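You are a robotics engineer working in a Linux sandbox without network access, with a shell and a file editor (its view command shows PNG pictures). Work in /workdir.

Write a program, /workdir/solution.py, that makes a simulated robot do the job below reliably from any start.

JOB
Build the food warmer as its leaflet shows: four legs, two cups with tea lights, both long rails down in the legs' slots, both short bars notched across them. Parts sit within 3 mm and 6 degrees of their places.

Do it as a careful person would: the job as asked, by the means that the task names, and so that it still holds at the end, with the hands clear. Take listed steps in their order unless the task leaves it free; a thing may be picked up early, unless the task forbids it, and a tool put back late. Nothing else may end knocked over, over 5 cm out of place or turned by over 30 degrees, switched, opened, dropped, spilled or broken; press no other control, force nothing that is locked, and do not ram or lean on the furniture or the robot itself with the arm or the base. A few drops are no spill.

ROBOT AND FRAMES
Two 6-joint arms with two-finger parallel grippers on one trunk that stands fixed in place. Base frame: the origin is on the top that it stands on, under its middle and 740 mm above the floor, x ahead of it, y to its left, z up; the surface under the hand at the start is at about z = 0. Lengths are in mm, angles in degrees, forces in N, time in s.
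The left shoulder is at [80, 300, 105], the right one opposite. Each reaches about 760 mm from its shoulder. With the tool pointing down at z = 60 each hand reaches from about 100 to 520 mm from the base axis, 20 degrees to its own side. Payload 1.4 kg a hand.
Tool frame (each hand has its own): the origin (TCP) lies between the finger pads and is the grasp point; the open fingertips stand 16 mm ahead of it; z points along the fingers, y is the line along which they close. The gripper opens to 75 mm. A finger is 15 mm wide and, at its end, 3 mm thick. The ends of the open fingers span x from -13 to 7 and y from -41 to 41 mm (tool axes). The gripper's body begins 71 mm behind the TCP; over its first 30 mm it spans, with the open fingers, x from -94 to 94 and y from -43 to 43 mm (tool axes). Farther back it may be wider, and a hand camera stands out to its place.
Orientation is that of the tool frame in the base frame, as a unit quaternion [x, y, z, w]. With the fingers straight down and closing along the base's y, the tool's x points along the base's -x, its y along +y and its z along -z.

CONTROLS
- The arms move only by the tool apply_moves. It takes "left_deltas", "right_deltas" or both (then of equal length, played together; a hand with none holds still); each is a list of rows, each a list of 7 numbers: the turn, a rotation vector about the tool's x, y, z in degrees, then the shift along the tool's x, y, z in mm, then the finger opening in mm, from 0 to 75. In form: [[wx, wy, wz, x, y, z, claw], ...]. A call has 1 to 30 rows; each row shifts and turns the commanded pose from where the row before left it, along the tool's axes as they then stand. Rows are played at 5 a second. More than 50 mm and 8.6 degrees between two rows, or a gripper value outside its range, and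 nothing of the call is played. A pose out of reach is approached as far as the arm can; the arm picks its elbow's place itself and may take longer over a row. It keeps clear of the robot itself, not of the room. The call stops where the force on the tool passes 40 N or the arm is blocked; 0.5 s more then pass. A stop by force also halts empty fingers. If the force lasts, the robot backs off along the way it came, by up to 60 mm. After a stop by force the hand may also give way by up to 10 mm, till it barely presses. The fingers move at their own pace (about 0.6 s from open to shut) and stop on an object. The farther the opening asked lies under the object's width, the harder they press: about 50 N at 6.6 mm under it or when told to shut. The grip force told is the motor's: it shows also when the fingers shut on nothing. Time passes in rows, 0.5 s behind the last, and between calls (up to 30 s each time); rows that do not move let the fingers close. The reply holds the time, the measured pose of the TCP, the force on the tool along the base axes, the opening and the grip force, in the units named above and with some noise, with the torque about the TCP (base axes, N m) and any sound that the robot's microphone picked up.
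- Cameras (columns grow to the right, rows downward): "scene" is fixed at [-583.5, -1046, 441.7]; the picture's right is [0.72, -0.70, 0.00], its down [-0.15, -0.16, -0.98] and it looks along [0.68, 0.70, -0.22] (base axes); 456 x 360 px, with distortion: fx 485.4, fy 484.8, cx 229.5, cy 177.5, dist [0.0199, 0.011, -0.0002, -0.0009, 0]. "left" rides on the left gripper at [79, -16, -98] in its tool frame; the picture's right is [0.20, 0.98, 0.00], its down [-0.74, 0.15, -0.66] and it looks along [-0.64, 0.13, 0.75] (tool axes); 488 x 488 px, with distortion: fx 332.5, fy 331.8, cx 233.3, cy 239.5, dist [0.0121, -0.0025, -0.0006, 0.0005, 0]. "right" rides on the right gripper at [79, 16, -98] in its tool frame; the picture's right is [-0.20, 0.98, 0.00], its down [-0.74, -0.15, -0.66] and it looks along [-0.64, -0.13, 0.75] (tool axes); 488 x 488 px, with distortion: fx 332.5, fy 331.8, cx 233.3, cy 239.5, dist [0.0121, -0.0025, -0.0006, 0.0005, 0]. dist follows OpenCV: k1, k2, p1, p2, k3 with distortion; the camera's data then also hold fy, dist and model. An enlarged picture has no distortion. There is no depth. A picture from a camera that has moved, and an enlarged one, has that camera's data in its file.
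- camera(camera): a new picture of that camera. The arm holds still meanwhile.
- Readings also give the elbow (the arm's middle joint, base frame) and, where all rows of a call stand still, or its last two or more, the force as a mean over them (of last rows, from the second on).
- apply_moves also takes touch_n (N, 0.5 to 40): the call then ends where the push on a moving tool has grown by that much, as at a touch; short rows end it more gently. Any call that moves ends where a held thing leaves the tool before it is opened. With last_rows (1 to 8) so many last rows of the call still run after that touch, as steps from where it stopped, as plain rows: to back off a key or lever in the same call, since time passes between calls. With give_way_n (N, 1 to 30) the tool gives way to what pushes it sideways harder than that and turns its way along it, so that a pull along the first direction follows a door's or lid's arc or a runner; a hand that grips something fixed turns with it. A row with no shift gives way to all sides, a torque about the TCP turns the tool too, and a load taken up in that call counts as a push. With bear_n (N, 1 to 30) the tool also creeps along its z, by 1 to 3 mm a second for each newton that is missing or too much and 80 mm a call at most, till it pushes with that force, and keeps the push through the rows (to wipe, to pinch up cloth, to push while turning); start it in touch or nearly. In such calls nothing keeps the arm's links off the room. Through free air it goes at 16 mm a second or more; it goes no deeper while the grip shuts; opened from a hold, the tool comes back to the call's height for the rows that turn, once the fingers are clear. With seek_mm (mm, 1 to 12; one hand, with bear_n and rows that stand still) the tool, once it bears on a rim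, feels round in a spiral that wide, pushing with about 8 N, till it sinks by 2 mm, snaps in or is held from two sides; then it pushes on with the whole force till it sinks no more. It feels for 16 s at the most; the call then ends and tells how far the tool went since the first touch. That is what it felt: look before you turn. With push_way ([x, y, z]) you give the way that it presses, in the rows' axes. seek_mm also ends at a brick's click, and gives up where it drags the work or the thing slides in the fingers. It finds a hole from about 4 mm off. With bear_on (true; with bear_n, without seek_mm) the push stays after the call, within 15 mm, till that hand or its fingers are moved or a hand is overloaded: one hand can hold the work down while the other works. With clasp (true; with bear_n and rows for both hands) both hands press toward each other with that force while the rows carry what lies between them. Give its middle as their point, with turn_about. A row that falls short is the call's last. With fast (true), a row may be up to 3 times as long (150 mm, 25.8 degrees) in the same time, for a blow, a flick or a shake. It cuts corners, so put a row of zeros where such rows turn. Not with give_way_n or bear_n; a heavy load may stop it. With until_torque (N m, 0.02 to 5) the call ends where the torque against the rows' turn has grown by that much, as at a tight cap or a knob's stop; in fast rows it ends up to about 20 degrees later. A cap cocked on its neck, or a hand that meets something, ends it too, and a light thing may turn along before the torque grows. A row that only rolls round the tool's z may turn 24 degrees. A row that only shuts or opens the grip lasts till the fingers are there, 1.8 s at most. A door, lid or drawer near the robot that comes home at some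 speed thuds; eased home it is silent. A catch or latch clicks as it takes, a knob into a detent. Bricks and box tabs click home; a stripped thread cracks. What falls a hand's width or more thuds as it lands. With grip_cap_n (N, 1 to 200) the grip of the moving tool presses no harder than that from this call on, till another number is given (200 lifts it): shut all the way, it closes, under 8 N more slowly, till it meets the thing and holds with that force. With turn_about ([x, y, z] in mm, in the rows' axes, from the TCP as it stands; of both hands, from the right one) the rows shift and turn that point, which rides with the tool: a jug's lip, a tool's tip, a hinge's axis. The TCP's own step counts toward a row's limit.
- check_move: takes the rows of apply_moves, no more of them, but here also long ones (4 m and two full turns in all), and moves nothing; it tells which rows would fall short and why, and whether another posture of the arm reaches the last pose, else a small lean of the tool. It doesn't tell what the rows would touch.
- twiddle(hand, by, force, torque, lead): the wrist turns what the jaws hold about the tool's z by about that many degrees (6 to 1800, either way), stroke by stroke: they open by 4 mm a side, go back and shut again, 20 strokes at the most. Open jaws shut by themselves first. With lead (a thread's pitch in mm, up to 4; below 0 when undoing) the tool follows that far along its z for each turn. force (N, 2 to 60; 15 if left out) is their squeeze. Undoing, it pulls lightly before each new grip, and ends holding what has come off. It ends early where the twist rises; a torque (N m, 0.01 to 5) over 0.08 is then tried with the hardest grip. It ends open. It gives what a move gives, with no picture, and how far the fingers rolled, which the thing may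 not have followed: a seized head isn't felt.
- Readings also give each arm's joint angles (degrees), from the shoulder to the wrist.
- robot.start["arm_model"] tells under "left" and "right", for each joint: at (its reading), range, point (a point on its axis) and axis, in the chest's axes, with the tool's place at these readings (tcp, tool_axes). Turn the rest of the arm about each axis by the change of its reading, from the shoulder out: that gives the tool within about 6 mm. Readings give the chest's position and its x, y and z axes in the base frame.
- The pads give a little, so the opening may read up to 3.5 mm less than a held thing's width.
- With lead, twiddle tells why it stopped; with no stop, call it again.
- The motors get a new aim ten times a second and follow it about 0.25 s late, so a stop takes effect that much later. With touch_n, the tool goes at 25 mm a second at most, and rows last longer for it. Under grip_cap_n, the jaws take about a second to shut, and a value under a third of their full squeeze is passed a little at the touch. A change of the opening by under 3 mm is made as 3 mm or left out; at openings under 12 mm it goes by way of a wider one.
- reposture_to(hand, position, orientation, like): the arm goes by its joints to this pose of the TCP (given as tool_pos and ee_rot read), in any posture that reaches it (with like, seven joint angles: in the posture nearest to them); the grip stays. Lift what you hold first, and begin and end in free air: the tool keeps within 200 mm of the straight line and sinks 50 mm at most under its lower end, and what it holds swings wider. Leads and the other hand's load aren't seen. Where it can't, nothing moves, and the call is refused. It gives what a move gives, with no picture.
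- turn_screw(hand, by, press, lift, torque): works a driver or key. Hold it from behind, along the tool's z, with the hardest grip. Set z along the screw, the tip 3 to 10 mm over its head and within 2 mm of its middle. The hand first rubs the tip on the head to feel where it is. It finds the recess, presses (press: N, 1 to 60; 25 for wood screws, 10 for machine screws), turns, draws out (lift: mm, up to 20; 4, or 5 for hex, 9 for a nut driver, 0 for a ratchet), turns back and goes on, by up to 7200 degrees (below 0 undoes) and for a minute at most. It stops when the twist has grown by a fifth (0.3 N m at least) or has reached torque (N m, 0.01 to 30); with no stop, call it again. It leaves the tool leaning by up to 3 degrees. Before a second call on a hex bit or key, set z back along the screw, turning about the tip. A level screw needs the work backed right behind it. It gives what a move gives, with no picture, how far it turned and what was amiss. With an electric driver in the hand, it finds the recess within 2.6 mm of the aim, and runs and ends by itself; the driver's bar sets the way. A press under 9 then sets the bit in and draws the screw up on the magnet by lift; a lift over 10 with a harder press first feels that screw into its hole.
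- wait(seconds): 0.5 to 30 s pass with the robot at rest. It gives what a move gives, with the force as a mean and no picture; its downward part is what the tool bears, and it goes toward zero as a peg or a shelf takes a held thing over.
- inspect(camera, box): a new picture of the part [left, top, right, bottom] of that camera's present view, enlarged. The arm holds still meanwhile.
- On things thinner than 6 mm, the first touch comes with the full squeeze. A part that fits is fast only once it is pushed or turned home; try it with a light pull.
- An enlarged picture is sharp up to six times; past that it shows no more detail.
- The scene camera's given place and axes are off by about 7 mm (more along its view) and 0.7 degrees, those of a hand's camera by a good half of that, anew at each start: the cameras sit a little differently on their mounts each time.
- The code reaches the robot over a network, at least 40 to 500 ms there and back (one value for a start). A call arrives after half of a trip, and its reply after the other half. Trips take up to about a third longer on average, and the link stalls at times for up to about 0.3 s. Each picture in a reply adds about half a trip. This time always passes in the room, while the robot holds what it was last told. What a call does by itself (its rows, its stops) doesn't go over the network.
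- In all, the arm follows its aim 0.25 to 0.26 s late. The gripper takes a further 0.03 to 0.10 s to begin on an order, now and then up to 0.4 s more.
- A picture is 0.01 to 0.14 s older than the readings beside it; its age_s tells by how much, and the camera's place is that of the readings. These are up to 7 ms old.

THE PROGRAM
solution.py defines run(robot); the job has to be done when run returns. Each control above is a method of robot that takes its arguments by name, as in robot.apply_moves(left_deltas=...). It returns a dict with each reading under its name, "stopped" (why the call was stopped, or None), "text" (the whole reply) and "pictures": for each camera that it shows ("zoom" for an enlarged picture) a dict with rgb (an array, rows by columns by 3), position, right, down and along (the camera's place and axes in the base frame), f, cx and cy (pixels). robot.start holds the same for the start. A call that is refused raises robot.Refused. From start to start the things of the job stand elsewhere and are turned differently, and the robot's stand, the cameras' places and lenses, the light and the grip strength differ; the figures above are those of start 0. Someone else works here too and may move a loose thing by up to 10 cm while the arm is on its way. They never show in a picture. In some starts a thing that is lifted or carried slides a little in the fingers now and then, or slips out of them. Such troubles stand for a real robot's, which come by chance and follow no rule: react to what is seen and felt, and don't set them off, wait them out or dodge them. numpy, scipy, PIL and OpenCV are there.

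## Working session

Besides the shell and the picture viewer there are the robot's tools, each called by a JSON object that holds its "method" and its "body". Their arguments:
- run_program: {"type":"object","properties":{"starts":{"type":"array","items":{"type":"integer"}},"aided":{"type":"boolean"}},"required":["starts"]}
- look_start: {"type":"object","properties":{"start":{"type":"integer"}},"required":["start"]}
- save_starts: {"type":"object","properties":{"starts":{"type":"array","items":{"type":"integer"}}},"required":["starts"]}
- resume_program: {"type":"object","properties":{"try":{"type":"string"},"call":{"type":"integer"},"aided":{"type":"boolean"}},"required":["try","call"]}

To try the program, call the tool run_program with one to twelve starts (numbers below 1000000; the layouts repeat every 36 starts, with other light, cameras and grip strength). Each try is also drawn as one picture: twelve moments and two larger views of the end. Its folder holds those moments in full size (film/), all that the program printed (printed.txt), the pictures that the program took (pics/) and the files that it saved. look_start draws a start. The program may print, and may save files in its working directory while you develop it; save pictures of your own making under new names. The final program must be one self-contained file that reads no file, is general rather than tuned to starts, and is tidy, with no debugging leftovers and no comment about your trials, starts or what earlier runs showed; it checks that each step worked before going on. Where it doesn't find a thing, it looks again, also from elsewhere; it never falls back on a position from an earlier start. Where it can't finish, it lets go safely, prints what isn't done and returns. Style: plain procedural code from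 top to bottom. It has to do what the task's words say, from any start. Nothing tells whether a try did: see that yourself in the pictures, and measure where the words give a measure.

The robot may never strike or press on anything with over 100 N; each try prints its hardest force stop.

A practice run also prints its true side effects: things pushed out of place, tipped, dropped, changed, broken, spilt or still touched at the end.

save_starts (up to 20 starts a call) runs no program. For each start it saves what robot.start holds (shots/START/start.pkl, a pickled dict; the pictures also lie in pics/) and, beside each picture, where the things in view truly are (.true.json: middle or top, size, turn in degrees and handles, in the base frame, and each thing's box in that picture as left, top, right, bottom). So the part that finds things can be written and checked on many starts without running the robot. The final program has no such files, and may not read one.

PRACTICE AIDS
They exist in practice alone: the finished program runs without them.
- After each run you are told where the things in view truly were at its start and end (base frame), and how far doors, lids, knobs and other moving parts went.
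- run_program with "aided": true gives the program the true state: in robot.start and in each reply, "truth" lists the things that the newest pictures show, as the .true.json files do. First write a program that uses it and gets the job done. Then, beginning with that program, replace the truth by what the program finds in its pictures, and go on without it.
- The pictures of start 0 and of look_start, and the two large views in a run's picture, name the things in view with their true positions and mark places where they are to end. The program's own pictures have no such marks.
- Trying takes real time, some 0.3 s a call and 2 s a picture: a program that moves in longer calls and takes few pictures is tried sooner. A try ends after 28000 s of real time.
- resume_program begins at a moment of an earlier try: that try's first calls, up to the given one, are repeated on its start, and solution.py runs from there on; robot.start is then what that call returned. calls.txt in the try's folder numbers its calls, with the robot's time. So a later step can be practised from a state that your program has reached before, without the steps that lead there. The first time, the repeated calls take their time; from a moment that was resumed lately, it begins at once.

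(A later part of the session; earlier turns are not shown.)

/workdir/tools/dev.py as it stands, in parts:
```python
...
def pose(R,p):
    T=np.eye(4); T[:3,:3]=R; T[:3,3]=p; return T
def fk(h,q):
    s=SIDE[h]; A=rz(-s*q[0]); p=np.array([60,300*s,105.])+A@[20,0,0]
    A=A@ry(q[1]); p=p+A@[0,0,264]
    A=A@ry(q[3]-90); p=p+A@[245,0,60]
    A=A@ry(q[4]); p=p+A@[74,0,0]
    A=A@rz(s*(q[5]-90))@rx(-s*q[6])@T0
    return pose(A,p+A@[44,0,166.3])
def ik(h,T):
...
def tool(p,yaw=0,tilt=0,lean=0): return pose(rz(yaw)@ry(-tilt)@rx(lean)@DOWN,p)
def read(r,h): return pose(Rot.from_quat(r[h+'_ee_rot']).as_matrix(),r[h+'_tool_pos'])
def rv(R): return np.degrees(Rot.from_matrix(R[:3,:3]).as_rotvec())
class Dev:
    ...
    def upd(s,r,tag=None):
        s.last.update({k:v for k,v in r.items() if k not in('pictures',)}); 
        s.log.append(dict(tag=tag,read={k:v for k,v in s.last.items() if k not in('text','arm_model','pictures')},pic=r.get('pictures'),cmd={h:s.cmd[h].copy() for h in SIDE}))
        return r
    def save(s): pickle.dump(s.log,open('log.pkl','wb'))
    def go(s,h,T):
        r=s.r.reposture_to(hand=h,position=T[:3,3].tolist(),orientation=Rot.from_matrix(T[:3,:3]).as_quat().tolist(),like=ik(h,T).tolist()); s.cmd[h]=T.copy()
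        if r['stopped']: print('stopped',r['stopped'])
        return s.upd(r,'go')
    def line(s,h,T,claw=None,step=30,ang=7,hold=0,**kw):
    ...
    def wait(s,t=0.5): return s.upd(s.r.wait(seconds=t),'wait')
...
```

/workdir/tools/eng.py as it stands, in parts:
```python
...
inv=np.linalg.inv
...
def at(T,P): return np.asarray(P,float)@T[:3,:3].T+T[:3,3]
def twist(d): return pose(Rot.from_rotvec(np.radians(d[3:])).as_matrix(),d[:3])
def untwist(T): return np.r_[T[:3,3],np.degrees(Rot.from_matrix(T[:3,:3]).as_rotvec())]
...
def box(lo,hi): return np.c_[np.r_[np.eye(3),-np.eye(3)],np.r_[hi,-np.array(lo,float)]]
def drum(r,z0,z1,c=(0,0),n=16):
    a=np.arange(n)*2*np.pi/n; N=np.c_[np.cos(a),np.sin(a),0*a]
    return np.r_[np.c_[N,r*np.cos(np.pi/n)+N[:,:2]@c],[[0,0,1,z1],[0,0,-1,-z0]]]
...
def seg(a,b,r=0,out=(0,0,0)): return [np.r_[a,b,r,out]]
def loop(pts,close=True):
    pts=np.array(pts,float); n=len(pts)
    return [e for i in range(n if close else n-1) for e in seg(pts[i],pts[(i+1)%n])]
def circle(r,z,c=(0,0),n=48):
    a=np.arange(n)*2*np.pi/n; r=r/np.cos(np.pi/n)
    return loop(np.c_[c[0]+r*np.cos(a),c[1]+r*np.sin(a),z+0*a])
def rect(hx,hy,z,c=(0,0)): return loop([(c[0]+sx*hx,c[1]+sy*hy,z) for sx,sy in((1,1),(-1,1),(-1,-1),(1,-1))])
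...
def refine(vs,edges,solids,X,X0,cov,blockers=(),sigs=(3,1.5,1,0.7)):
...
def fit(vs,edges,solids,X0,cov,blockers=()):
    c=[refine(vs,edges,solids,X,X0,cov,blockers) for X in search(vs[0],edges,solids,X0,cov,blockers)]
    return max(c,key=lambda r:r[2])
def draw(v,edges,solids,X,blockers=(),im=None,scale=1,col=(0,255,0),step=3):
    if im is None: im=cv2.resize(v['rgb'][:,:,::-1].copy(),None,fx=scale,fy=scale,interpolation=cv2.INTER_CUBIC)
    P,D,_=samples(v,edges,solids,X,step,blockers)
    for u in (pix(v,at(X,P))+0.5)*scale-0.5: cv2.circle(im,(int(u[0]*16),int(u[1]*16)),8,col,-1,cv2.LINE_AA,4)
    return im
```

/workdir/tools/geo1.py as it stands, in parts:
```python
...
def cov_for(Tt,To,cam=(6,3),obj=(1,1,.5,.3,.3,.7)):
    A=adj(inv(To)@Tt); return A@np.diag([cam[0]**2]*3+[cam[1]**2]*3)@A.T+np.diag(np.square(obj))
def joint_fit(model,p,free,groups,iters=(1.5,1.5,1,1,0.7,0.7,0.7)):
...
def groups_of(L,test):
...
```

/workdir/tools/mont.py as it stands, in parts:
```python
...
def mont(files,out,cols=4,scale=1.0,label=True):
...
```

View /workdir/pics/m.png

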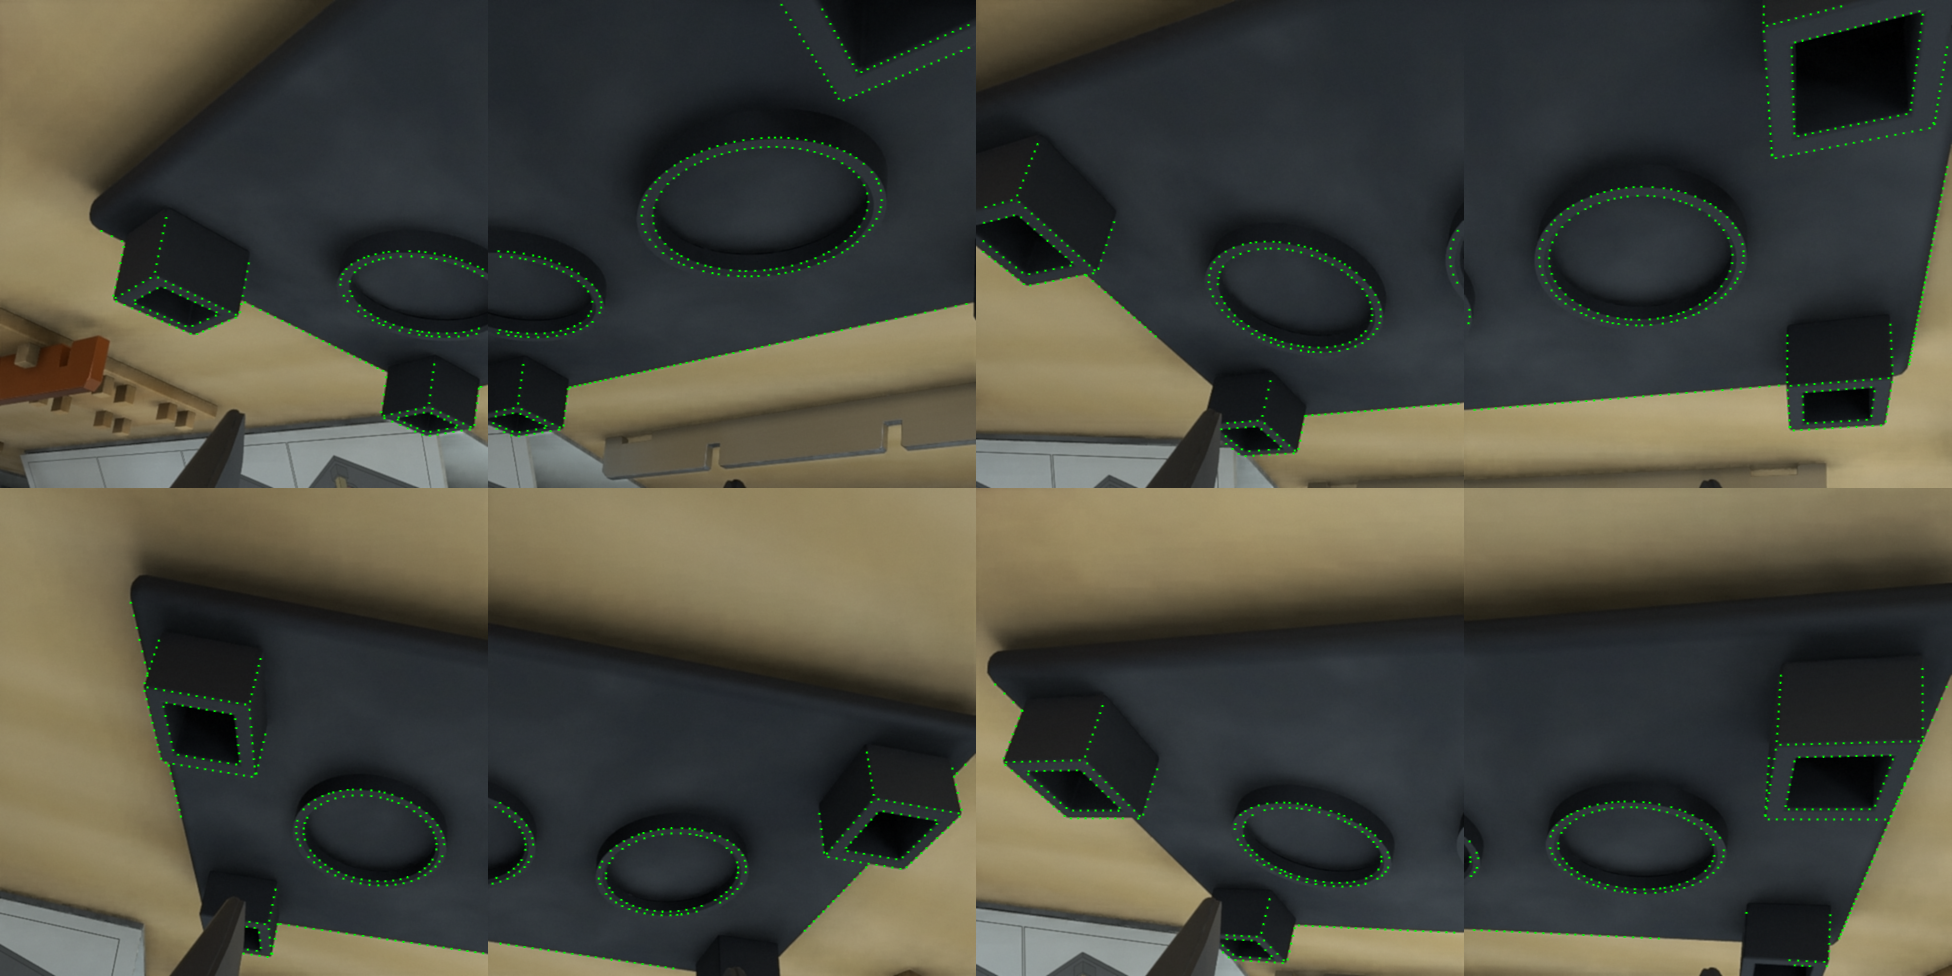

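```bash
cd /workdir; cat > tools/cal1.py <<'E'
import sys,pickle; sys.path.insert(0,'/workdir/tools')
from eng import *; from dev import *
from scipy.optimize import least_squares
D=pickle.load(open(sys.argv[1],'rb'))
J=[0,1,3,4,5,6]
def grav(h,q):
    # lever of a unit mass at tool/gripper and forearm
    def hts(q):
        T=fk(h,q); el=105+264*np.cos(np.radians(q[1]))
        wr=el+np.hypot(245,60)*np.sin(np.arctan2(60,245)-np.radians(q[1]+q[3]-90))
        return 1.0*at(T,[-44,0,-120])[2]+0.5*wr+1.0*(el+wr)/2+1.0*el/2
    g=np.zeros(6)
    for k,j in enumerate(J):
        d=np.zeros(7); d[j]=0.01; g[k]=(hts(q+d)-hts(q))/np.radians(0.01)/1000*9.8
    return -g
for h in ('left','right'):
    R=[d for d in D if d[0]==h]
    Q=[ik(h,d[1]) for d in R]; G=[grav(h,q) for q in Q]; B=[(ik(h,d[3])-q)[J] for d,q in zip(R,Q)]
    def res(x,use):
        out=[]
        for d,q,g,b in zip(R,Q,G,B):
            qq=q.copy(); qq[J]+=x[:6]+use[0]*x[18:24]*g+use[1]*x[24:30]*np.clip(b/0.4,-1,1)+use[2]*x[30:36]*(q[J]-[0,0,90,0,90,0])/100
            T=twist(x[12:18]*[1,1,1,use[3],use[3],1])@fk(h,qq)@twist(x[6:12])
            out.append(untwist(inv(T)@d[2])*[1,1,1,3,3,3])
        return np.r_[np.ravel(out),x[:6]*0.1,x[6:9]*0.1,x[9:12]*0.5,x[12:15]*.5,x[15:18]*1,x[18:]*0.1]
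    for use in [(0,0,0,0),(1,0,0,0),(0,1,0,0),(1,1,0,0),(1,1,1,0),(1,1,1,1)]:
        s=least_squares(res,np.zeros(36),args=(use,)); r=s.fun[:6*len(R)].reshape(-1,6)/[1,1,1,3,3,3]
        print(h,use,'rms',r.std(0)); 
        if use[:2]==(1,1): print('   off',s.x[:6],'mount',s.x[6:12],'world',s.x[12:18],'\n   grav',s.x[18:24],'back',s.x[24:30],'scale',s.x[30:])
    if h=='left':
        for d,q,b in zip(R,Q,B):
            if d[5]=='fine': print(untwist(inv(d[1])@d[2]),b)
E
python tools/cal1.py pics/cal0.pkl
```

```text
left (0, 0, 0, 0) rms [0.71 1.04 0.72 0.2  0.2  0.2 ]
left (1, 0, 0, 0) rms [0.72 1.02 0.69 0.2  0.2  0.2 ]
left (0, 1, 0, 0) rms [0.65 0.74 0.65 0.19 0.21 0.18]
left (1, 1, 0, 0) rms [0.65 0.72 0.64 0.19 0.22 0.18]
   off [ 1.61 -0.14  0.2  -2.05  1.15  2.11] mount [ 3.01 -3.59 -2.5  -0.33  0.12  0.03] world [-1.15 -0.84 -0.66 -0.    0.    1.3 ] 
   grav [ 0.    0.02 -0.01  0.35  0.01  0.  ] back [-0.17 -0.04 -0.03 -0.06 -0.12 -0.13] scale [0. 0. 0. 0. 0. 0.]
left (1, 1, 1, 0) rms [0.65 0.72 0.62 0.19 0.22 0.18]
   off [ 1.98 -0.48  0.53 -2.11  1.17  2.09] mount [ 3.13 -3.58 -2.62 -0.31  0.1   0.03] world [-1.17 -0.39 -0.77  0.   -0.    1.44] 
   grav [ 0.    0.13 -0.14  0.26  1.5   0.  ] back [-0.17 -0.04 -0.03 -0.06 -0.12 -0.16] scale [-0.54 -1.19  0.51  0.3   0.97  0.03]
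left (1, 1, 1, 1) rms [0.57 0.69 0.35 0.18 0.21 0.17]
   off [ 1.48 -0.66 -0.81 -1.93  0.74  2.19] mount [ 3.13 -3.72 -1.11 -0.16  0.12  0.03] world [-0.72  0.35 -0.44 -0.12 -0.95  1.02] 
   grav [-0.    0.26  0.13  0.18  0.94  0.  ] back [-0.16 -0.05 -0.05 -0.07 -0.1  -0.16] scale [-0.52 -2.49  0.54  0.18 -0.29  0.13]
[ 2.14 -9.09 -1.38 -1.09 -1.98 -1.41] [-0.52  1.46  0.44 -1.36 -0.65  0.56]
[  1.3  -10.41  -1.05  -1.64  -1.65  -1.78] [-0.46  1.29 -1.06 -0.61 -0.82 -0.3 ]
[ 0.49 -8.11 -1.25 -1.71 -1.71 -2.08] [ 0.39 -0.34  1.04 -1.29 -0.58  0.64]
[ 2.07 -6.75 -0.17 -1.25 -1.84 -1.75] [ 0.46 -1.94  0.88 -1.35 -0.37  0.75]
[ 2.52 -9.   -0.32 -1.17 -1.96 -1.46] [-0.29 -0.38 -0.94 -0.63 -0.62 -0.35]
[ -0.18 -10.51  -1.92  -1.19  -0.97  -2.23] [-0.31 -1.98  1.01 -1.33 -0.65 -0.62]
[ 2.14 -6.7  -0.36 -1.24 -1.9  -1.8 ] [ 0.31 -0.31 -0.93 -0.6  -0.58  0.25]
[ 1.02 -8.17 -0.75 -1.63 -1.87 -1.97] [ 0.53  1.39 -0.66  0.25 -0.36  0.82]
[  0.95 -10.61  -0.17  -1.67  -1.77  -1.76] [-0.11 -0.29  0.54 -0.4  -0.5  -0.11]
[  0.84 -10.59  -0.05  -1.64  -1.74  -1.8 ] [-0.07 -0.24 -1.13  1.07 -0.55 -0.08]
[  0.97 -10.4   -0.41  -1.61  -1.66  -1.78] [-0.08 -0.34  1.24 -1.21 -0.55 -0.09]
[  1.01 -10.14  -0.35  -1.62  -1.76  -1.76] [-0.06 -0.37  1.51 -1.66 -0.46 -0.07]
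[  1.01 -10.13   0.03  -1.6   -1.8   -1.75] [-0.04 -0.3  -0.83  0.62 -0.46 -0.06]
right (0, 0, 0, 0) rms [0.77 0.66 0.89 0.11 0.35 0.29]
right (1, 0, 0, 0) rms [0.71 0.59 0.88 0.1  0.34 0.28]
right (0, 1, 0, 0) rms [0.66 0.37 0.89 0.1  0.29 0.29]
right (1, 1, 0, 0) rms [0.6  0.32 0.9  0.07 0.28 0.28]
   off [ 0.19 -0.52 -2.22  0.2  -0.83  0.44] mount [-2.34 -1.09  7.39  0.09 -0.3   0.05] world [-0.72  0.78 -0.43 -0.   -0.   -0.76] 
   grav [ 0.    0.08  0.35  0.39  1.56 -0.  ] back [-0.16 -0.04 -0.03 -0.13 -0.11 -0.07] scale [0. 0. 0. 0. 0. 0.]
right (1, 1, 1, 0) rms [0.64 0.29 0.83 0.08 0.27 0.28]
   off [-0.38 -0.17 -4.56  0.28 -0.78  0.51] mount [-2.42 -0.86  7.55  0.06 -0.26  0.05] world [-0.62  1.25 -0.38 -0.    0.   -0.5 ] 
   grav [-0.   -0.05  0.89  0.38  0.84 -0.  ] back [-0.17 -0.04 -0.01 -0.16 -0.12 -0.08] scale [ 0.83  1.25 -1.37 -0.38 -0.22  0.08]
right (1, 1, 1, 1) rms [0.62 0.3  0.61 0.07 0.26 0.27]
   off [-0.84  0.53 -2.03 -0.24 -1.42  0.55] mount [-2.28 -1.01  7.63 -0.06 -0.26  0.05] world [-0.17  0.52 -0.61 -0.11 -0.91 -0.11] 
   grav [-0.   -0.1   0.5   0.46 -0.46 -0.  ] back [-0.19 -0.07 -0.06 -0.16 -0.12 -0.14] scale [ 0.57  1.83 -0.88 -0.17 -1.74  0.08]
```

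```bash
cd /workdir; cat > tools/geo3.py <<'E'
from geo1 import *
L=pickle.load(open('runs/007_start0/log.pkl','rb'))
def slab(outline,hy):
    E=[]
    for y in (hy,-hy): E+=loop([(x,y,z) for x,z in outline])
    for x,z in outline: E+=seg((x,-hy,z),(x,hy,z))
    return E
def mirror(half): return half+[(-x,z) for x,z in half[::-1]]
def rail_model(p):
    a,w,d,c,b,W,D,C,k=[p[i] for i in 'a w d c b W D C k'.split()]; L,H=p['L'],p['H']
    o=mirror([(b-W-C,0),(b-W,C),(b-W,D),(b+W,D),(b+W,C),(b+W+C,0),(L,0),(L,H-k),(L-k,H),(a+w+c,H),(a+w,H-c),(a+w,H-d),(a-w,H-d),(a-w,H-c),(a-w-c,H)])
    S=[box((-a+w+c,-3,0),(a-w-c,3,H)),box((-b+W+C,-3,0),(b-W-C,3,H-d)),box((-L,-3,D),(L,3,H-d))]
    for s in (1,-1):
        x=sorted([s*(a+w+c),s*(L-k)]); S.append(box((x[0],-3,D),(x[1],3,H)))
        x=sorted([s*(b+W+C),s*L]); S.append(box((x[0],-3,0),(x[1],3,H-k)))
    return np.array(slab(o,p['hy'])),S
def bar_model(p):
    b,W,D,C,k=[p[i] for i in 'b W D C k'.split()]; L,H=p['L'],p['H']
    o=mirror([(b-W-C,0),(b-W,C),(b-W,D),(b+W,D),(b+W,C),(b+W+C,0),(L,0),(L,H-k),(L-k,H)])
    S=[box((-b+W+C,-3,0),(b-W-C,3,H)),box((-L+k,-3,D),(L-k,3,H))]
    for s in (1,-1):
        x=sorted([s*(b+W+C),s*L]); S.append(box((x[0],-3,0),(x[1],3,H-k)))
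    return np.array(slab(o,p['hy'])),S
def leg_model(p):
    h,w,f,H,c=[p[i] for i in 'h w f H c'.split()]
    E=rect(h,h,f)+rect(h,h,0)
    for a in (1,-1):
        for b in (1,-1): E+=seg((a*h,b*h,0),(a*h,b*h,H-c))+seg((a*h,b*w,f),(a*h,b*w,H-c))
        E+=seg((-h,a*w,f),(h,a*w,f))
        for y,o in((h-c,a),(w+c,-a)): E+=seg((-h+c,a*y,H-c),(h-c,a*y,H-c),c,(0,o*.707,.707))
        for b in (1,-1): E+=seg((b*(h-c),a*(w+c),H-c),(b*(h-c),a*(h-c),H-c),c,(b*.707,0,.707))
    return np.array(E),[box((-h,-h,0),(h,h,f)),box((-h,w,f),(h,h,H-c/2)),box((-h,-h,f),(h,-w,H-c/2))]
def sides(r,z0,z1): return seg((0,0,z0),(0,0,z1),r)+seg((0,0,z1),(0,0,z0),r)
def cup_model(p):
    return np.array(circle(p['ro'],p['H'])+circle(p['ri'],p['H'])+circle(p['ro'],0)+sides(p['ro'],0,p['H'])+circle(p['rf'],p['zf'])),[np.array(x) for x in ring_solids(p['rf'],p['ro'],p['H'])]
def ring_solids(ri,ro,H):
    out=[]
    for a in np.arange(24)*15:
        B=box((ri+.1,-ro*.14,0),(ro*.99,ro*.14,H)); B[:,:3]=B[:,:3]@rz(a).T; out.append(B)
    return out+[drum(ro-.3,0,1.5)]
def light_model(p):
    return np.array(circle(p['ri'],p['H'])+circle(p['ro'],0)+sides(p['ro'],0,p['H'])),[drum(p['ri'],0,p['H']-.1,n=32)]
def do(model,p,free,tag,poses,show,obj=(1,1,.5,.3,.3,.7),its=(3,3,2,2,1.5,1,1,.7,.7)):
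    G=groups_of(L,lambda t:t in tag); E,S=model(p); GG=[]
    for g,To in zip(G,poses):
        for T in (To if isinstance(To,list) else [To]):
            g=dict(g); v=g['vs'][0]; T2=T.copy()
            X0=inv(v['T'])@T; g['X'],c,sc=fit([v],E,S,X0,cov_for(g['Tt'],T,(6,2),obj),g['bl']); 
            g['X'],c,sc2=refine(g['vs'],E,S,g['X'],g['X'],c*30,g['bl'],(6,4,3,2,1)); print(g['i'],round(sc,2),round(sc2,2),end='; '); GG.append(g)
    joint_fit(model,p,free.split(),GG,its); E,S=model(p)
    for g in GG: show.append(draw(g['vs'][-1],E,S,g['X'],g['bl'],step=5))
if __name__=='__main__':
  ims=[]
  do(rail_model,dict(a=40,w=3.6,d=12,c=1.5,b=90,W=10,D=4,C=1.5,k=4,L=112,H=24,hy=3),'a w d c b W D C k',['rail'],[pose(rz(-96),[233,-299,0])]+[pose(rz(-79),[520,27,0])]*3,ims)
  do(bar_model,dict(b=56,W=3.6,D=12,C=1.5,k=4,L=80,H=24,hy=3),'b W D C k',['bar'],[pose(rz(-91),[350,-273,8])]*2,ims)
  do(cup_model,dict(ro=23.5,ri=20.6,H=20,rf=19.6,zf=3),'ri H rf zf',['cup'],[pose(rz(0),[305,284,0])]*2,ims)
  do(light_model,dict(ro=19,ri=18.6,H=20),'ri H',['light'],[pose(rz(0),[317,365,0])]*2,ims)
  do(leg_model,dict(h=9,w=3.6,f=72,H=88,c=1.5),'w f c',['leg'],[pose(rz(-14),[409,230,8]),pose(rz(-104),[424,292,8])],ims)
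  mont(ims,'pics/m.png',4)
E
time python tools/geo3.py
```

```text
47 0.69 0.74; 52 0.6 0.66; 55 0.64 0.59; 58 0.68 0.59; rms 0.4452561224160786 inl 0.6590798760098495 {'a': 42.17, 'w': 3.94, 'd': 12.48, 'c': 0.79, 'b': 89.65, 'W': 10.09, 'D': 3.79, 'C': 1.59, 'k': 3.68}
49 0.86 0.88; 61 0.83 0.75; rms 0.4011001273860729 inl 0.7184599853270033 {'b': 56.11, 'W': 3.72, 'D': 12.44, 'C': 1.15, 'k': 3.77}
21 0.68 0.61; 24 0.76 0.72; rms 0.41878198750878365 inl 0.6930347876259217 {'ri': 20.78, 'H': 19.8, 'rf': 20.06, 'zf': 2.75}
27 0.71 0.66; 30 0.65 0.54; rms 0.47904331115285875 inl 0.6133742726972505 {'ri': 18.88, 'H': 21.95}
34 0.77 0.59; 37 0.62 0.5; rms 0.6207265658728307 inl 0.45893994079264644 {'w': 3.63, 'f': 73.41, 'c': -0.1}
real	0m4.248s
user	0m4.855s
sys	0m0.252s
```

View /workdir/pics/m.png

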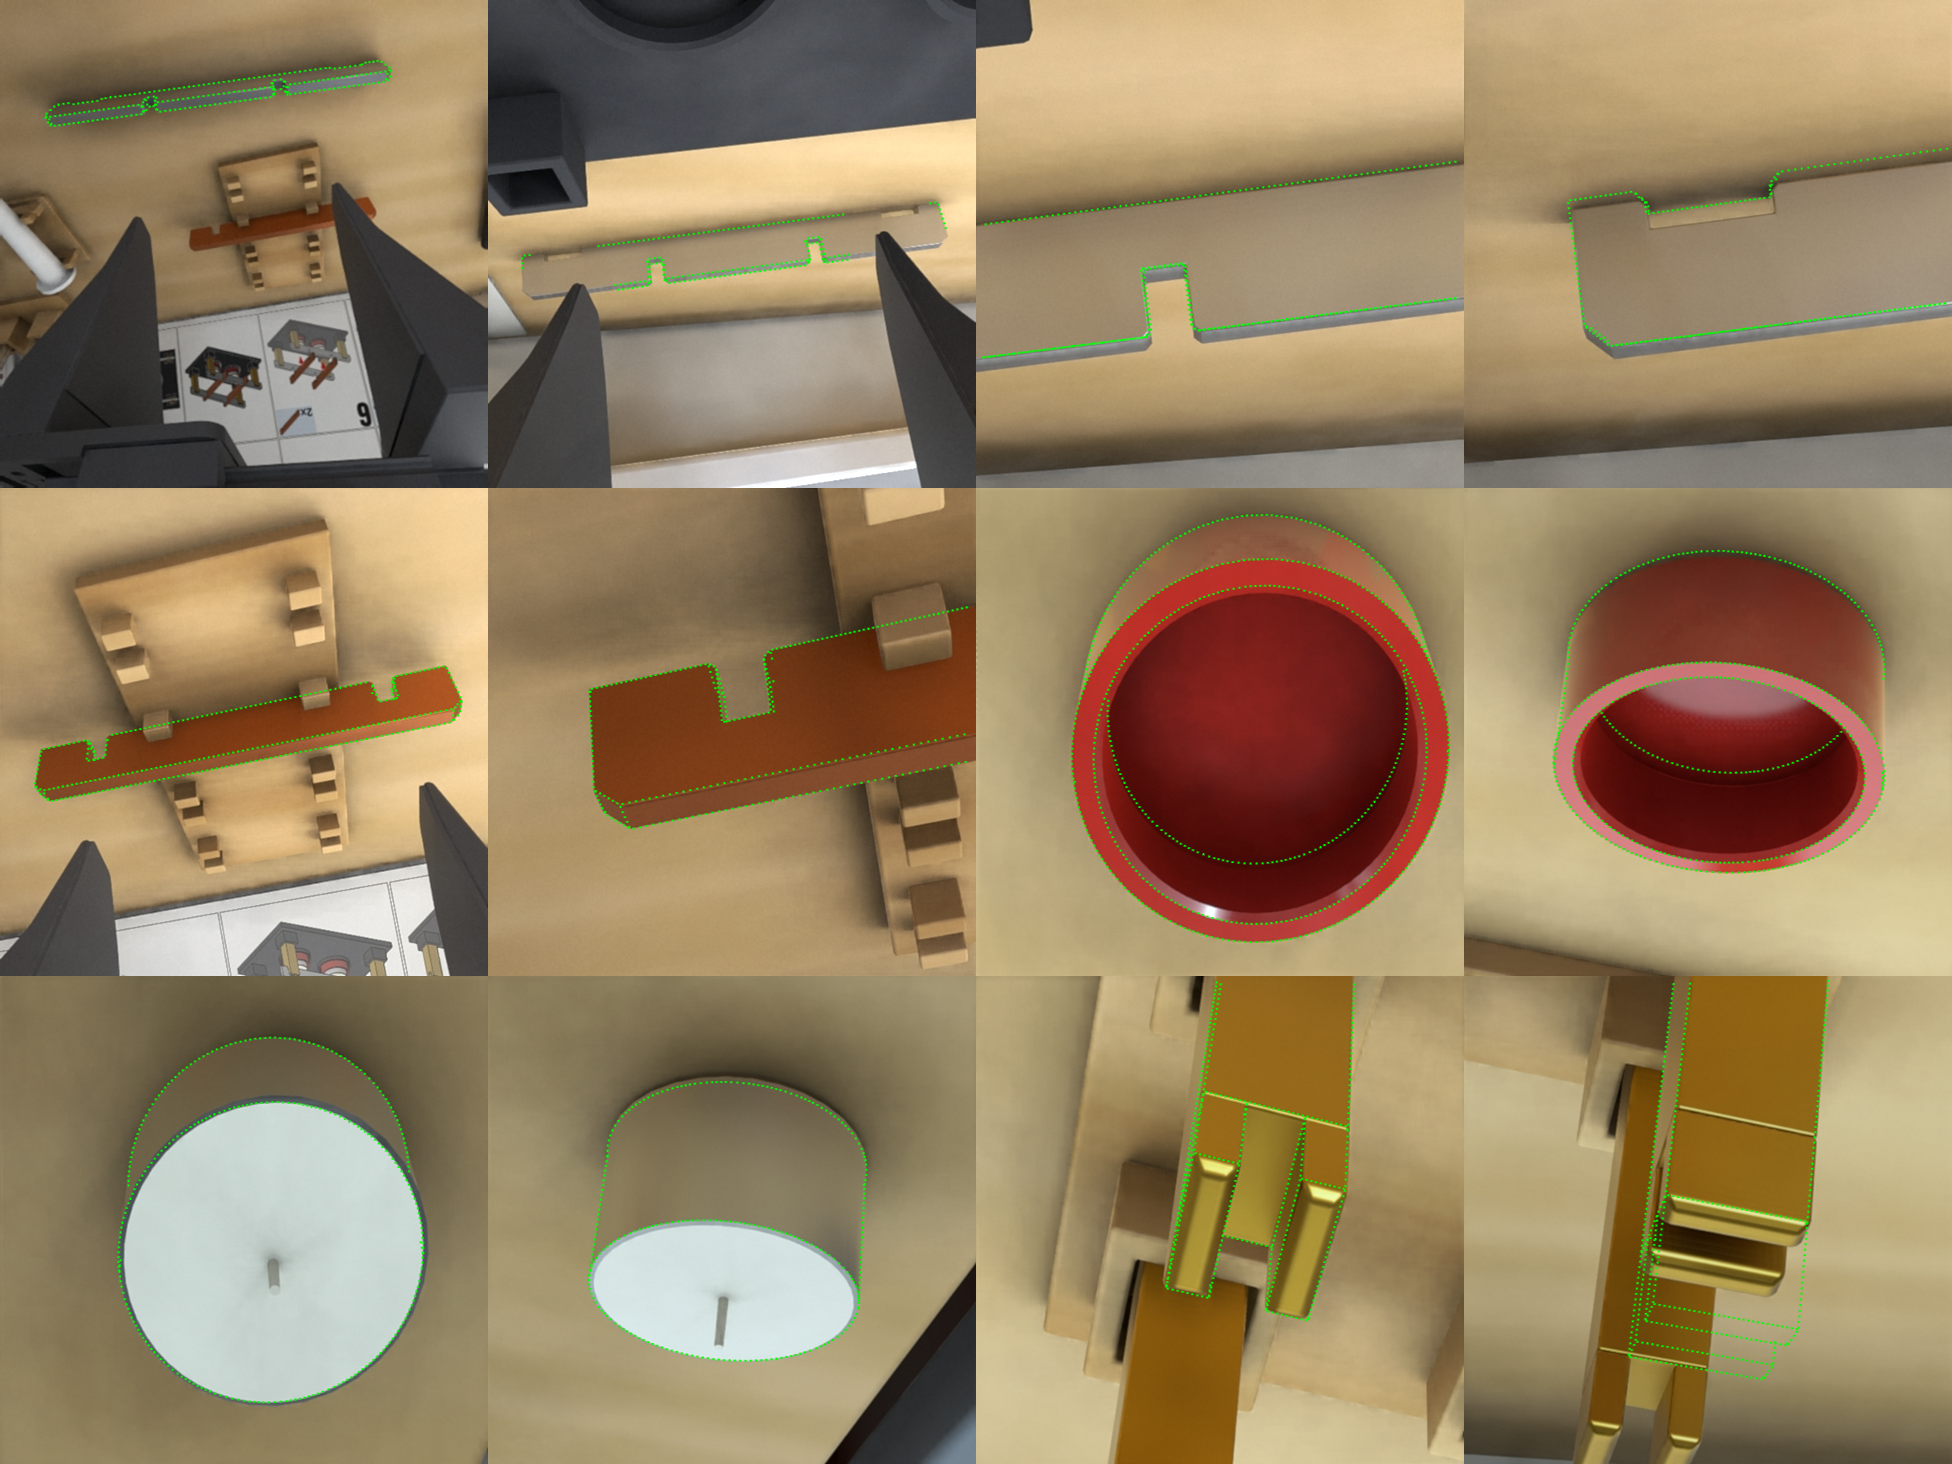

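```bash
cd /workdir; cat > solution.py <<'E'
import sys; sys.path.insert(0,'/workdir/tools')
from dev import *
J=[0,1,3,4,5,6]
def play(D,h,Ts,**kw):
    rows=[]; C=D.cmd[h]
    for T in Ts:
        M=np.linalg.inv(C)@T; rows.append([*map(float,rv(M)),*map(float,M[:3,3]),D.claw[h]]); C=T
    r=D.r.apply_moves(**{h+'_deltas':rows},**kw); D.cmd[h]=C
    if r['stopped']: print(r['stopped'])
    return D.upd(r,'play')
def run(robot):
    D=Dev(robot); h='left'; rng=np.random.default_rng(0)
    T=tool([330,60,110],-45,10)
    D.go(h,tool([330,100,150],-45,15)); D.line(h,T); q0=ik(h,T)
    up=T.copy(); up[2,3]+=10; b=np.sign(ik(h,up)-q0); print(ik(h,up)-q0); b[[0,5,6]]=1
    def show(tag):
        R=read(D.last,h); print(tag,R[:3,3]-T[:3,3],(ik(h,R)-q0)[J],D.last['time'])
    for name,A,n in [('big slow',[2.2,5,0,4.5,5,3,3.5],8),('big fast',[2.2,5,0,4.5,5,3,3.5],3),('small',[1.7,3.8,0,3.2,3.6,2.2,2.5],4)]:
        A=np.array(A)*b
        for k in range(5):
            play(D,h,[fk(h,q0+A*s) for s in [0.5,1,1]+list(np.linspace(1,0,n+1)[1:])+[0]]); show(name)
        D.wait(2); show('   wait')
    A=np.array([2.2,5,0,4.5,5,3,3.5])*b
    for k in range(6):
        d=rng.normal(size=7)*0.3; d[2]=0
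        play(D,h,[fk(h,q0+d+A*s) for s in [0.5,1,1]+list(np.linspace(1,0,5)[1:])+[0]])
        R=read(D.last,h); print('lin',(ik(h,R)-q0-d)[J])
    A=np.array([1.2,3,0,2.2,2.5,1.5,2])*b
    for k in range(5):
        play(D,h,[fk(h,q0+A*s*(-1)**i) for i,s in enumerate(np.linspace(1.3,0.3,22))]+[T]); show('dither')
    A=np.array([2.2,5,0,4.5,5,3,3.5])*b
    play(D,h,[fk(h,q0+A*s) for s in [0.5,1,1]+list(np.linspace(1,0,5)[1:])+[0]]); show('pre')
    for k in range(25):
        play(D,h,[fk(h,q0-b*0.1*(k+1))]); show('creep')
    q0=q0-b*2.5; T=fk(h,q0)
    for a in (0.2,0.3,0.4,0.5,0.6,0.7,0.8,1.0,1.2):
        play(D,h,[fk(h,q0-b*a),fk(h,q0+b*0.3)]); show('pulse %.1f'%a)
    D.save()
E
```

```text
(no output)
```

{"method": "run_program", "body": {"starts": [0,37], "aided": true}}

```text
start 0: the program crashed; ended at 61 s after 27 calls; force stops 0; side effects: none; picture: runs/009_start0/film.png
truly, at the start (base frame, mm): cast iron warmer base middle [347.0, 20.0, 18.0], turned -80.0 degrees; slotted brass leg middle [424.0, 292.0, 52.0], turned -104.0 degrees; slotted brass leg middle [486.0, 277.0, 52.0], turned -14.0 degrees; slotted brass leg middle [409.0, 230.0, 52.0], turned -14.0 degrees; slotted brass leg middle [471.0, 215.0, 52.0], turned -104.0 degrees; long steel rail middle [233.0, -299.0, 12.0], turned -96.0 degrees; short copper bar middle [139.0, -109.0, 12.0], turned -102.0 degrees; red candle cup middle [305.0, 284.0, 10.0], turned 53.0 degrees; tea light middle [156.0, 156.0, 12.0], turned 61.0 degrees; long steel rail middle [520.0, 27.0, 12.0], turned -79.0 degrees; short copper bar middle [350.0, -273.0, 20.0], turned -91.0 degrees; red candle cup middle [207.0, -82.0, 10.0], turned 89.0 degrees; tea light middle [317.0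, 365.0, 12.0], turned 96.0 degrees; bar rack middle [370.0, -273.0, 9.0], turned -91.0 degrees; leg rack middle [447.0, 254.0, 14.0], turned -104.0 degrees; warmer leaflet middle [583.0, -315.0, 133.0], turned -90.0 degrees
truly, at the end (base frame, mm): cast iron warmer base middle [347.0, 20.0, 18.0], turned -80.0 degrees; slotted brass leg middle [424.0, 292.0, 52.0], turned -104.0 degrees; slotted brass leg middle [486.0, 277.0, 52.0], turned -14.0 degrees; slotted brass leg middle [409.0, 230.0, 52.0], turned -14.0 degrees; slotted brass leg middle [471.0, 215.0, 52.0], turned -104.0 degrees; long steel rail middle [233.0, -299.0, 12.0], turned -96.0 degrees; short copper bar middle [139.0, -109.0, 12.0], turned -102.0 degrees; red candle cup middle [305.0, 284.0, 10.0], turned 53.0 degrees; tea light middle [156.0, 156.0, 12.0], turned 61.0 degrees; long steel rail middle [520.0, 27.0, 12.0], turned -79.0 degrees; short copper bar middle [350.0, -273.0, 20.0], turned -91.0 degrees; red candle cup middle [207.0, -82.0, 10.0], turned 89.0 degrees; tea light middle [317.0, 365.0, 12.0], turned 96.0 degrees; bar rack middle [370.0, -273.0, 9.0], turned -91.0 degrees; warmer leaflet middle [583.0, -315.0, 133.0], turned -90.0 degrees; white nozzle middle [311.0, -486.0, 28.0], turned -90.0 degrees
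[ 0.    0.06  0.   -2.35  2.29  0.    0.  ]
big slow [-1.7  1.6 -6.4] [ 0.49  1.75 -0.88  1.44  1.27  0.74] 5.3
big slow [-1.3  0.5 -6.7] [ 0.53  1.85 -0.96  1.27  1.21  0.89] 8.3
big slow [-1.5 -0.4 -6.6] [ 0.79  1.92 -1.08  1.29  1.48  0.78] 11.4
big slow [-1.6  0.7 -6.8] [ 0.53  1.87 -0.96  1.36  1.17  0.79] 14.5
big slow [-2.7 -0.5 -6.7] [ 0.84  1.91 -1.03  1.44  1.3   0.84] 17.5
   wait [-2.6 -0.3 -6.7] [ 0.81  1.89 -1.01  1.43  1.29  0.81] 20.2
big fast [-1.4  0.5 -7.2] [ 0.62  1.77 -0.73  1.06  1.36  0.76] 22.2
big fast [-0.5 -0.8 -5.7] [ 0.59  1.94 -1.32  1.29  1.18  0.85] 24.3
big fast [-1.7 -0.9 -6.7] [ 0.81  1.93 -1.07  1.24  1.38  0.91] 26.3
big fast [-2.4  0.3 -8.3] [ 0.71  1.84 -0.58  1.05  1.29  0.86] 28.4
big fast [-1.1  0.1 -7.9] [ 0.6   1.99 -0.88  1.09  1.33  0.96] 30.4
   wait [-0.9  0.1 -7.9] [ 0.58  2.02 -0.92  1.1   1.33  0.94] 33.0
small [-0.8 -0.2 -8. ] [ 0.52  2.11 -1.03  1.15  1.04  0.54] 35.3
small [-2.1  0.3 -8.4] [ 0.53  1.88 -0.61  1.03  0.89  0.56] 37.5
small [-2.7 -1.4 -7.5] [ 0.72  2.01 -1.    1.26  0.82  0.9 ] 39.8
small [-3.7 -0.8 -6.1] [ 0.76  1.74 -0.94  1.47  0.83  0.94] 42.0
small [-4.6 -1.5 -8.1] [ 0.94  1.95 -0.77  1.34  0.88  1.12] 44.3
   wait [-4.1 -1.7 -8. ] [ 0.9   1.82 -0.62  1.07  0.85  1.08] 46.9
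lin [ 0.65  1.7  -0.83  1.55  0.99  0.82]
lin [ 0.62  2.   -1.28  1.48  0.96  0.93]
lin [ 0.67  1.72 -0.96  1.34  1.21  0.83]
lin [ 0.58  1.7  -0.88  1.31  0.94  0.94]
lin [ 0.8   1.67 -0.56  1.14  1.19  1.21]
lin [ 0.61  1.74 -0.71  1.44  1.11  1.07]
Traceback (most recent call last):
  File "solution.py", line 30, in run
    play(D,h,[fk(h,q0+A*s*(-1)**i) for i,s in enumerate(np.linspace(1.3,0.3,22))]+[T]); show('dither')
    ~~~~^^^^^^^^^^^^^^^^^^^^^^^^^^^^^^^^^^^^^^^^^^^^^^^^^^^^^^^^^^^^^^^^^^^^^^^^^^^^^^
  File "solution.py", line 8, in play
    r=D.r.apply_moves(**{h+'_deltas':rows},**kw); D.cmd[h]=C
Refused: row 2 steps farther than a row can; nothing moved

start 37: the program crashed; ended at 60 s after 27 calls; force stops 0; side effects: none; picture: runs/009_start37/film.png
truly, at the start (base frame, mm): cast iron warmer base middle [420.0, 4.0, 18.0], turned 178.0 degrees; slotted brass leg middle [489.0, 219.0, 52.0], turned -104.0 degrees; slotted brass leg middle [551.0, 203.0, 52.0], turned -14.0 degrees; slotted brass leg middle [474.0, 157.0, 52.0], turned -14.0 degrees; slotted brass leg middle [536.0, 141.0, 52.0], turned -104.0 degrees; long steel rail middle [175.0, -209.0, 12.0], turned 89.0 degrees; short copper bar middle [328.0, -196.0, 20.0], turned -89.0 degrees; red candle cup middle [350.0, 148.0, 10.0], turned 147.0 degrees; tea light middle [411.0, 343.0, 12.0], turned -10.0 degrees; long steel rail middle [377.0, -286.0, 17.0], turned -96.0 degrees; short copper bar middle [229.0, -60.0, 12.0], turned 103.0 degrees; tea light middle [310.0, 270.0, 12.0], turned 6.0 degrees; bar rack middle [388.0, -195.0, 9.0], turned -89.0 degrees; warmer leaflet middle [583.0, -315.0, 133.0], turned -90.0 degrees; leg rack middle [513.0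, 180.0, 14.0], turned -104.0 degrees; white nozzle middle [311.0, -486.0, 28.0], turned -90.0 degrees
truly, at the end (base frame, mm): cast iron warmer base middle [420.0, 4.0, 18.0], turned 178.0 degrees; slotted brass leg middle [489.0, 219.0, 52.0], turned -104.0 degrees; slotted brass leg middle [551.0, 203.0, 52.0], turned -14.0 degrees; slotted brass leg middle [474.0, 157.0, 52.0], turned -14.0 degrees; slotted brass leg middle [536.0, 141.0, 52.0], turned -104.0 degrees; long steel rail middle [175.0, -209.0, 12.0], turned 89.0 degrees; short copper bar middle [328.0, -196.0, 20.0], turned -89.0 degrees; red candle cup middle [350.0, 148.0, 10.0], turned 147.0 degrees; tea light middle [411.0, 343.0, 12.0], turned -10.0 degrees; long steel rail middle [377.0, -286.0, 17.0], turned -96.0 degrees; short copper bar middle [229.0, -60.0, 12.0], turned 103.0 degrees; tea light middle [310.0, 270.0, 12.0], turned 6.0 degrees; bar rack middle [388.0, -195.0, 9.0], turned -89.0 degrees; warmer leaflet middle [583.0, -315.0, 133.0], turned -90.0 degrees; white nozzle middle [311.0, -486.0, 28.0], turned -90.0 degrees; nozzle cradle middle [321.0, -485.0, 14.0], turned -90.0 degrees
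[ 0.    0.06  0.   -2.35  2.29  0.    0.  ]
big slow [-1.1  0.1 -7.7] [ 0.54  1.81 -0.68  0.89  1.13  0.7 ] 5.2
big slow [-0.9 -0.9 -7.2] [ 0.71  2.07 -1.15  1.18  1.38  1.06] 8.3
big slow [-1.   0.2 -7.2] [ 0.58  1.74 -0.7   0.91  1.29  0.83] 11.3
big slow [-1.  -1.1 -7.2] [ 0.69  1.9  -0.92  0.93  1.19  0.79] 14.3
big slow [-0.3 -1.1 -6.6] [ 0.48  2.05 -1.27  1.16  0.92  0.86] 17.4
   wait [-0.2 -1.  -6.6] [ 0.48  1.94 -1.13  1.02  0.96  0.86] 20.0
big fast [-0.9 -0.2 -7.6] [ 0.66  2.22 -1.26  1.39  1.39  0.8 ] 22.0
big fast [-0.9 -0.3 -7.2] [ 0.63  2.08 -1.17  1.29  1.33  0.89] 24.0
big fast [-1.1 -0.5 -7.1] [ 0.6   1.9  -0.94  1.06  1.15  0.86] 26.1
big fast [-1.4 -0.9 -8.7] [ 0.78  1.99 -0.71  0.81  1.38  0.92] 28.1
big fast [-0.7 -0.7 -7.5] [ 0.62  2.15 -1.19  1.21  1.21  0.77] 30.1
   wait [-0.6 -1.  -8. ] [ 0.58  2.02 -0.91  0.87  1.02  0.59] 32.7
small [-1.7 -0.7 -8.3] [ 0.65  2.14 -1.    1.2   1.02  0.67] 35.0
small [-1.2 -0.3 -7.6] [ 0.56  2.17 -1.19  1.36  1.01  0.57] 37.2
small [-1.8 -1.9 -8.1] [ 0.79  2.21 -1.15  1.17  1.09  1.06] 39.4
small [-1.5 -0.5 -7.4] [ 0.6   2.04 -1.07  1.26  1.07  0.87] 41.6
small [-2.1 -0.7 -6.5] [ 0.68  1.97 -1.17  1.43  1.09  1.05] 43.9
   wait [-1.6 -0.9 -5.8] [ 0.56  1.75 -1.04  1.19  0.81  0.7 ] 46.5
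lin [ 0.65  2.05 -1.25  1.42  1.18  0.92]
lin [ 0.71  2.11 -1.22  1.39  1.2   1.11]
lin [ 0.7   1.86 -0.89  0.98  1.14  0.81]
lin [ 0.64  1.93 -1.    1.23  1.04  0.74]
lin [ 0.79  1.71 -0.8   1.13  1.27  1.2 ]
lin [ 0.58  2.23 -1.17  1.37  1.    1.04]
Traceback (most recent call last):
  File "solution.py", line 30, in run
    play(D,h,[fk(h,q0+A*s*(-1)**i) for i,s in enumerate(np.linspace(1.3,0.3,22))]+[T]); show('dither')
    ~~~~^^^^^^^^^^^^^^^^^^^^^^^^^^^^^^^^^^^^^^^^^^^^^^^^^^^^^^^^^^^^^^^^^^^^^^^^^^^^^^
  File "solution.py", line 8, in play
    r=D.r.apply_moves(**{h+'_deltas':rows},**kw); D.cmd[h]=C
Refused: row 2 steps farther than a row can; nothing moved
```

```bash
cd /workdir; python - <<'E'
s=open('solution.py').read()
a=s.index("    for name,A,n in"); b=s.index("    A=np.array([1.2,3,0")
s=s[:a]+s[b:]
s=s.replace("print(tag,R[:3,3]-T[:3,3],(ik(h,R)-q0)[J],D.last['time'])","print(tag,R[:3,3]-T[:3,3],(np.array(D.last[h+'_joint angles'])-q0)[J],rv(R[:3,:3]@T[:3,:3].T))")
s=s.replace("A=np.array([1.2,3,0,2.2,2.5,1.5,2])*b","A=np.array([1.1,2.6,0,1.8,2.0,1.5,1.5])*[1,1,0,-1,-1,-1,1]")
s=s.replace("np.linspace(1.3,0.3,22)","np.linspace(1.1,0.3,26)")
s=s.replace("    for k in range(25):","    for k in range(8): D.wait(0.5); show('wait')\n    for k in range(25):")
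open('solution.py','w').write(s)
E
```

```text
(no output)
```

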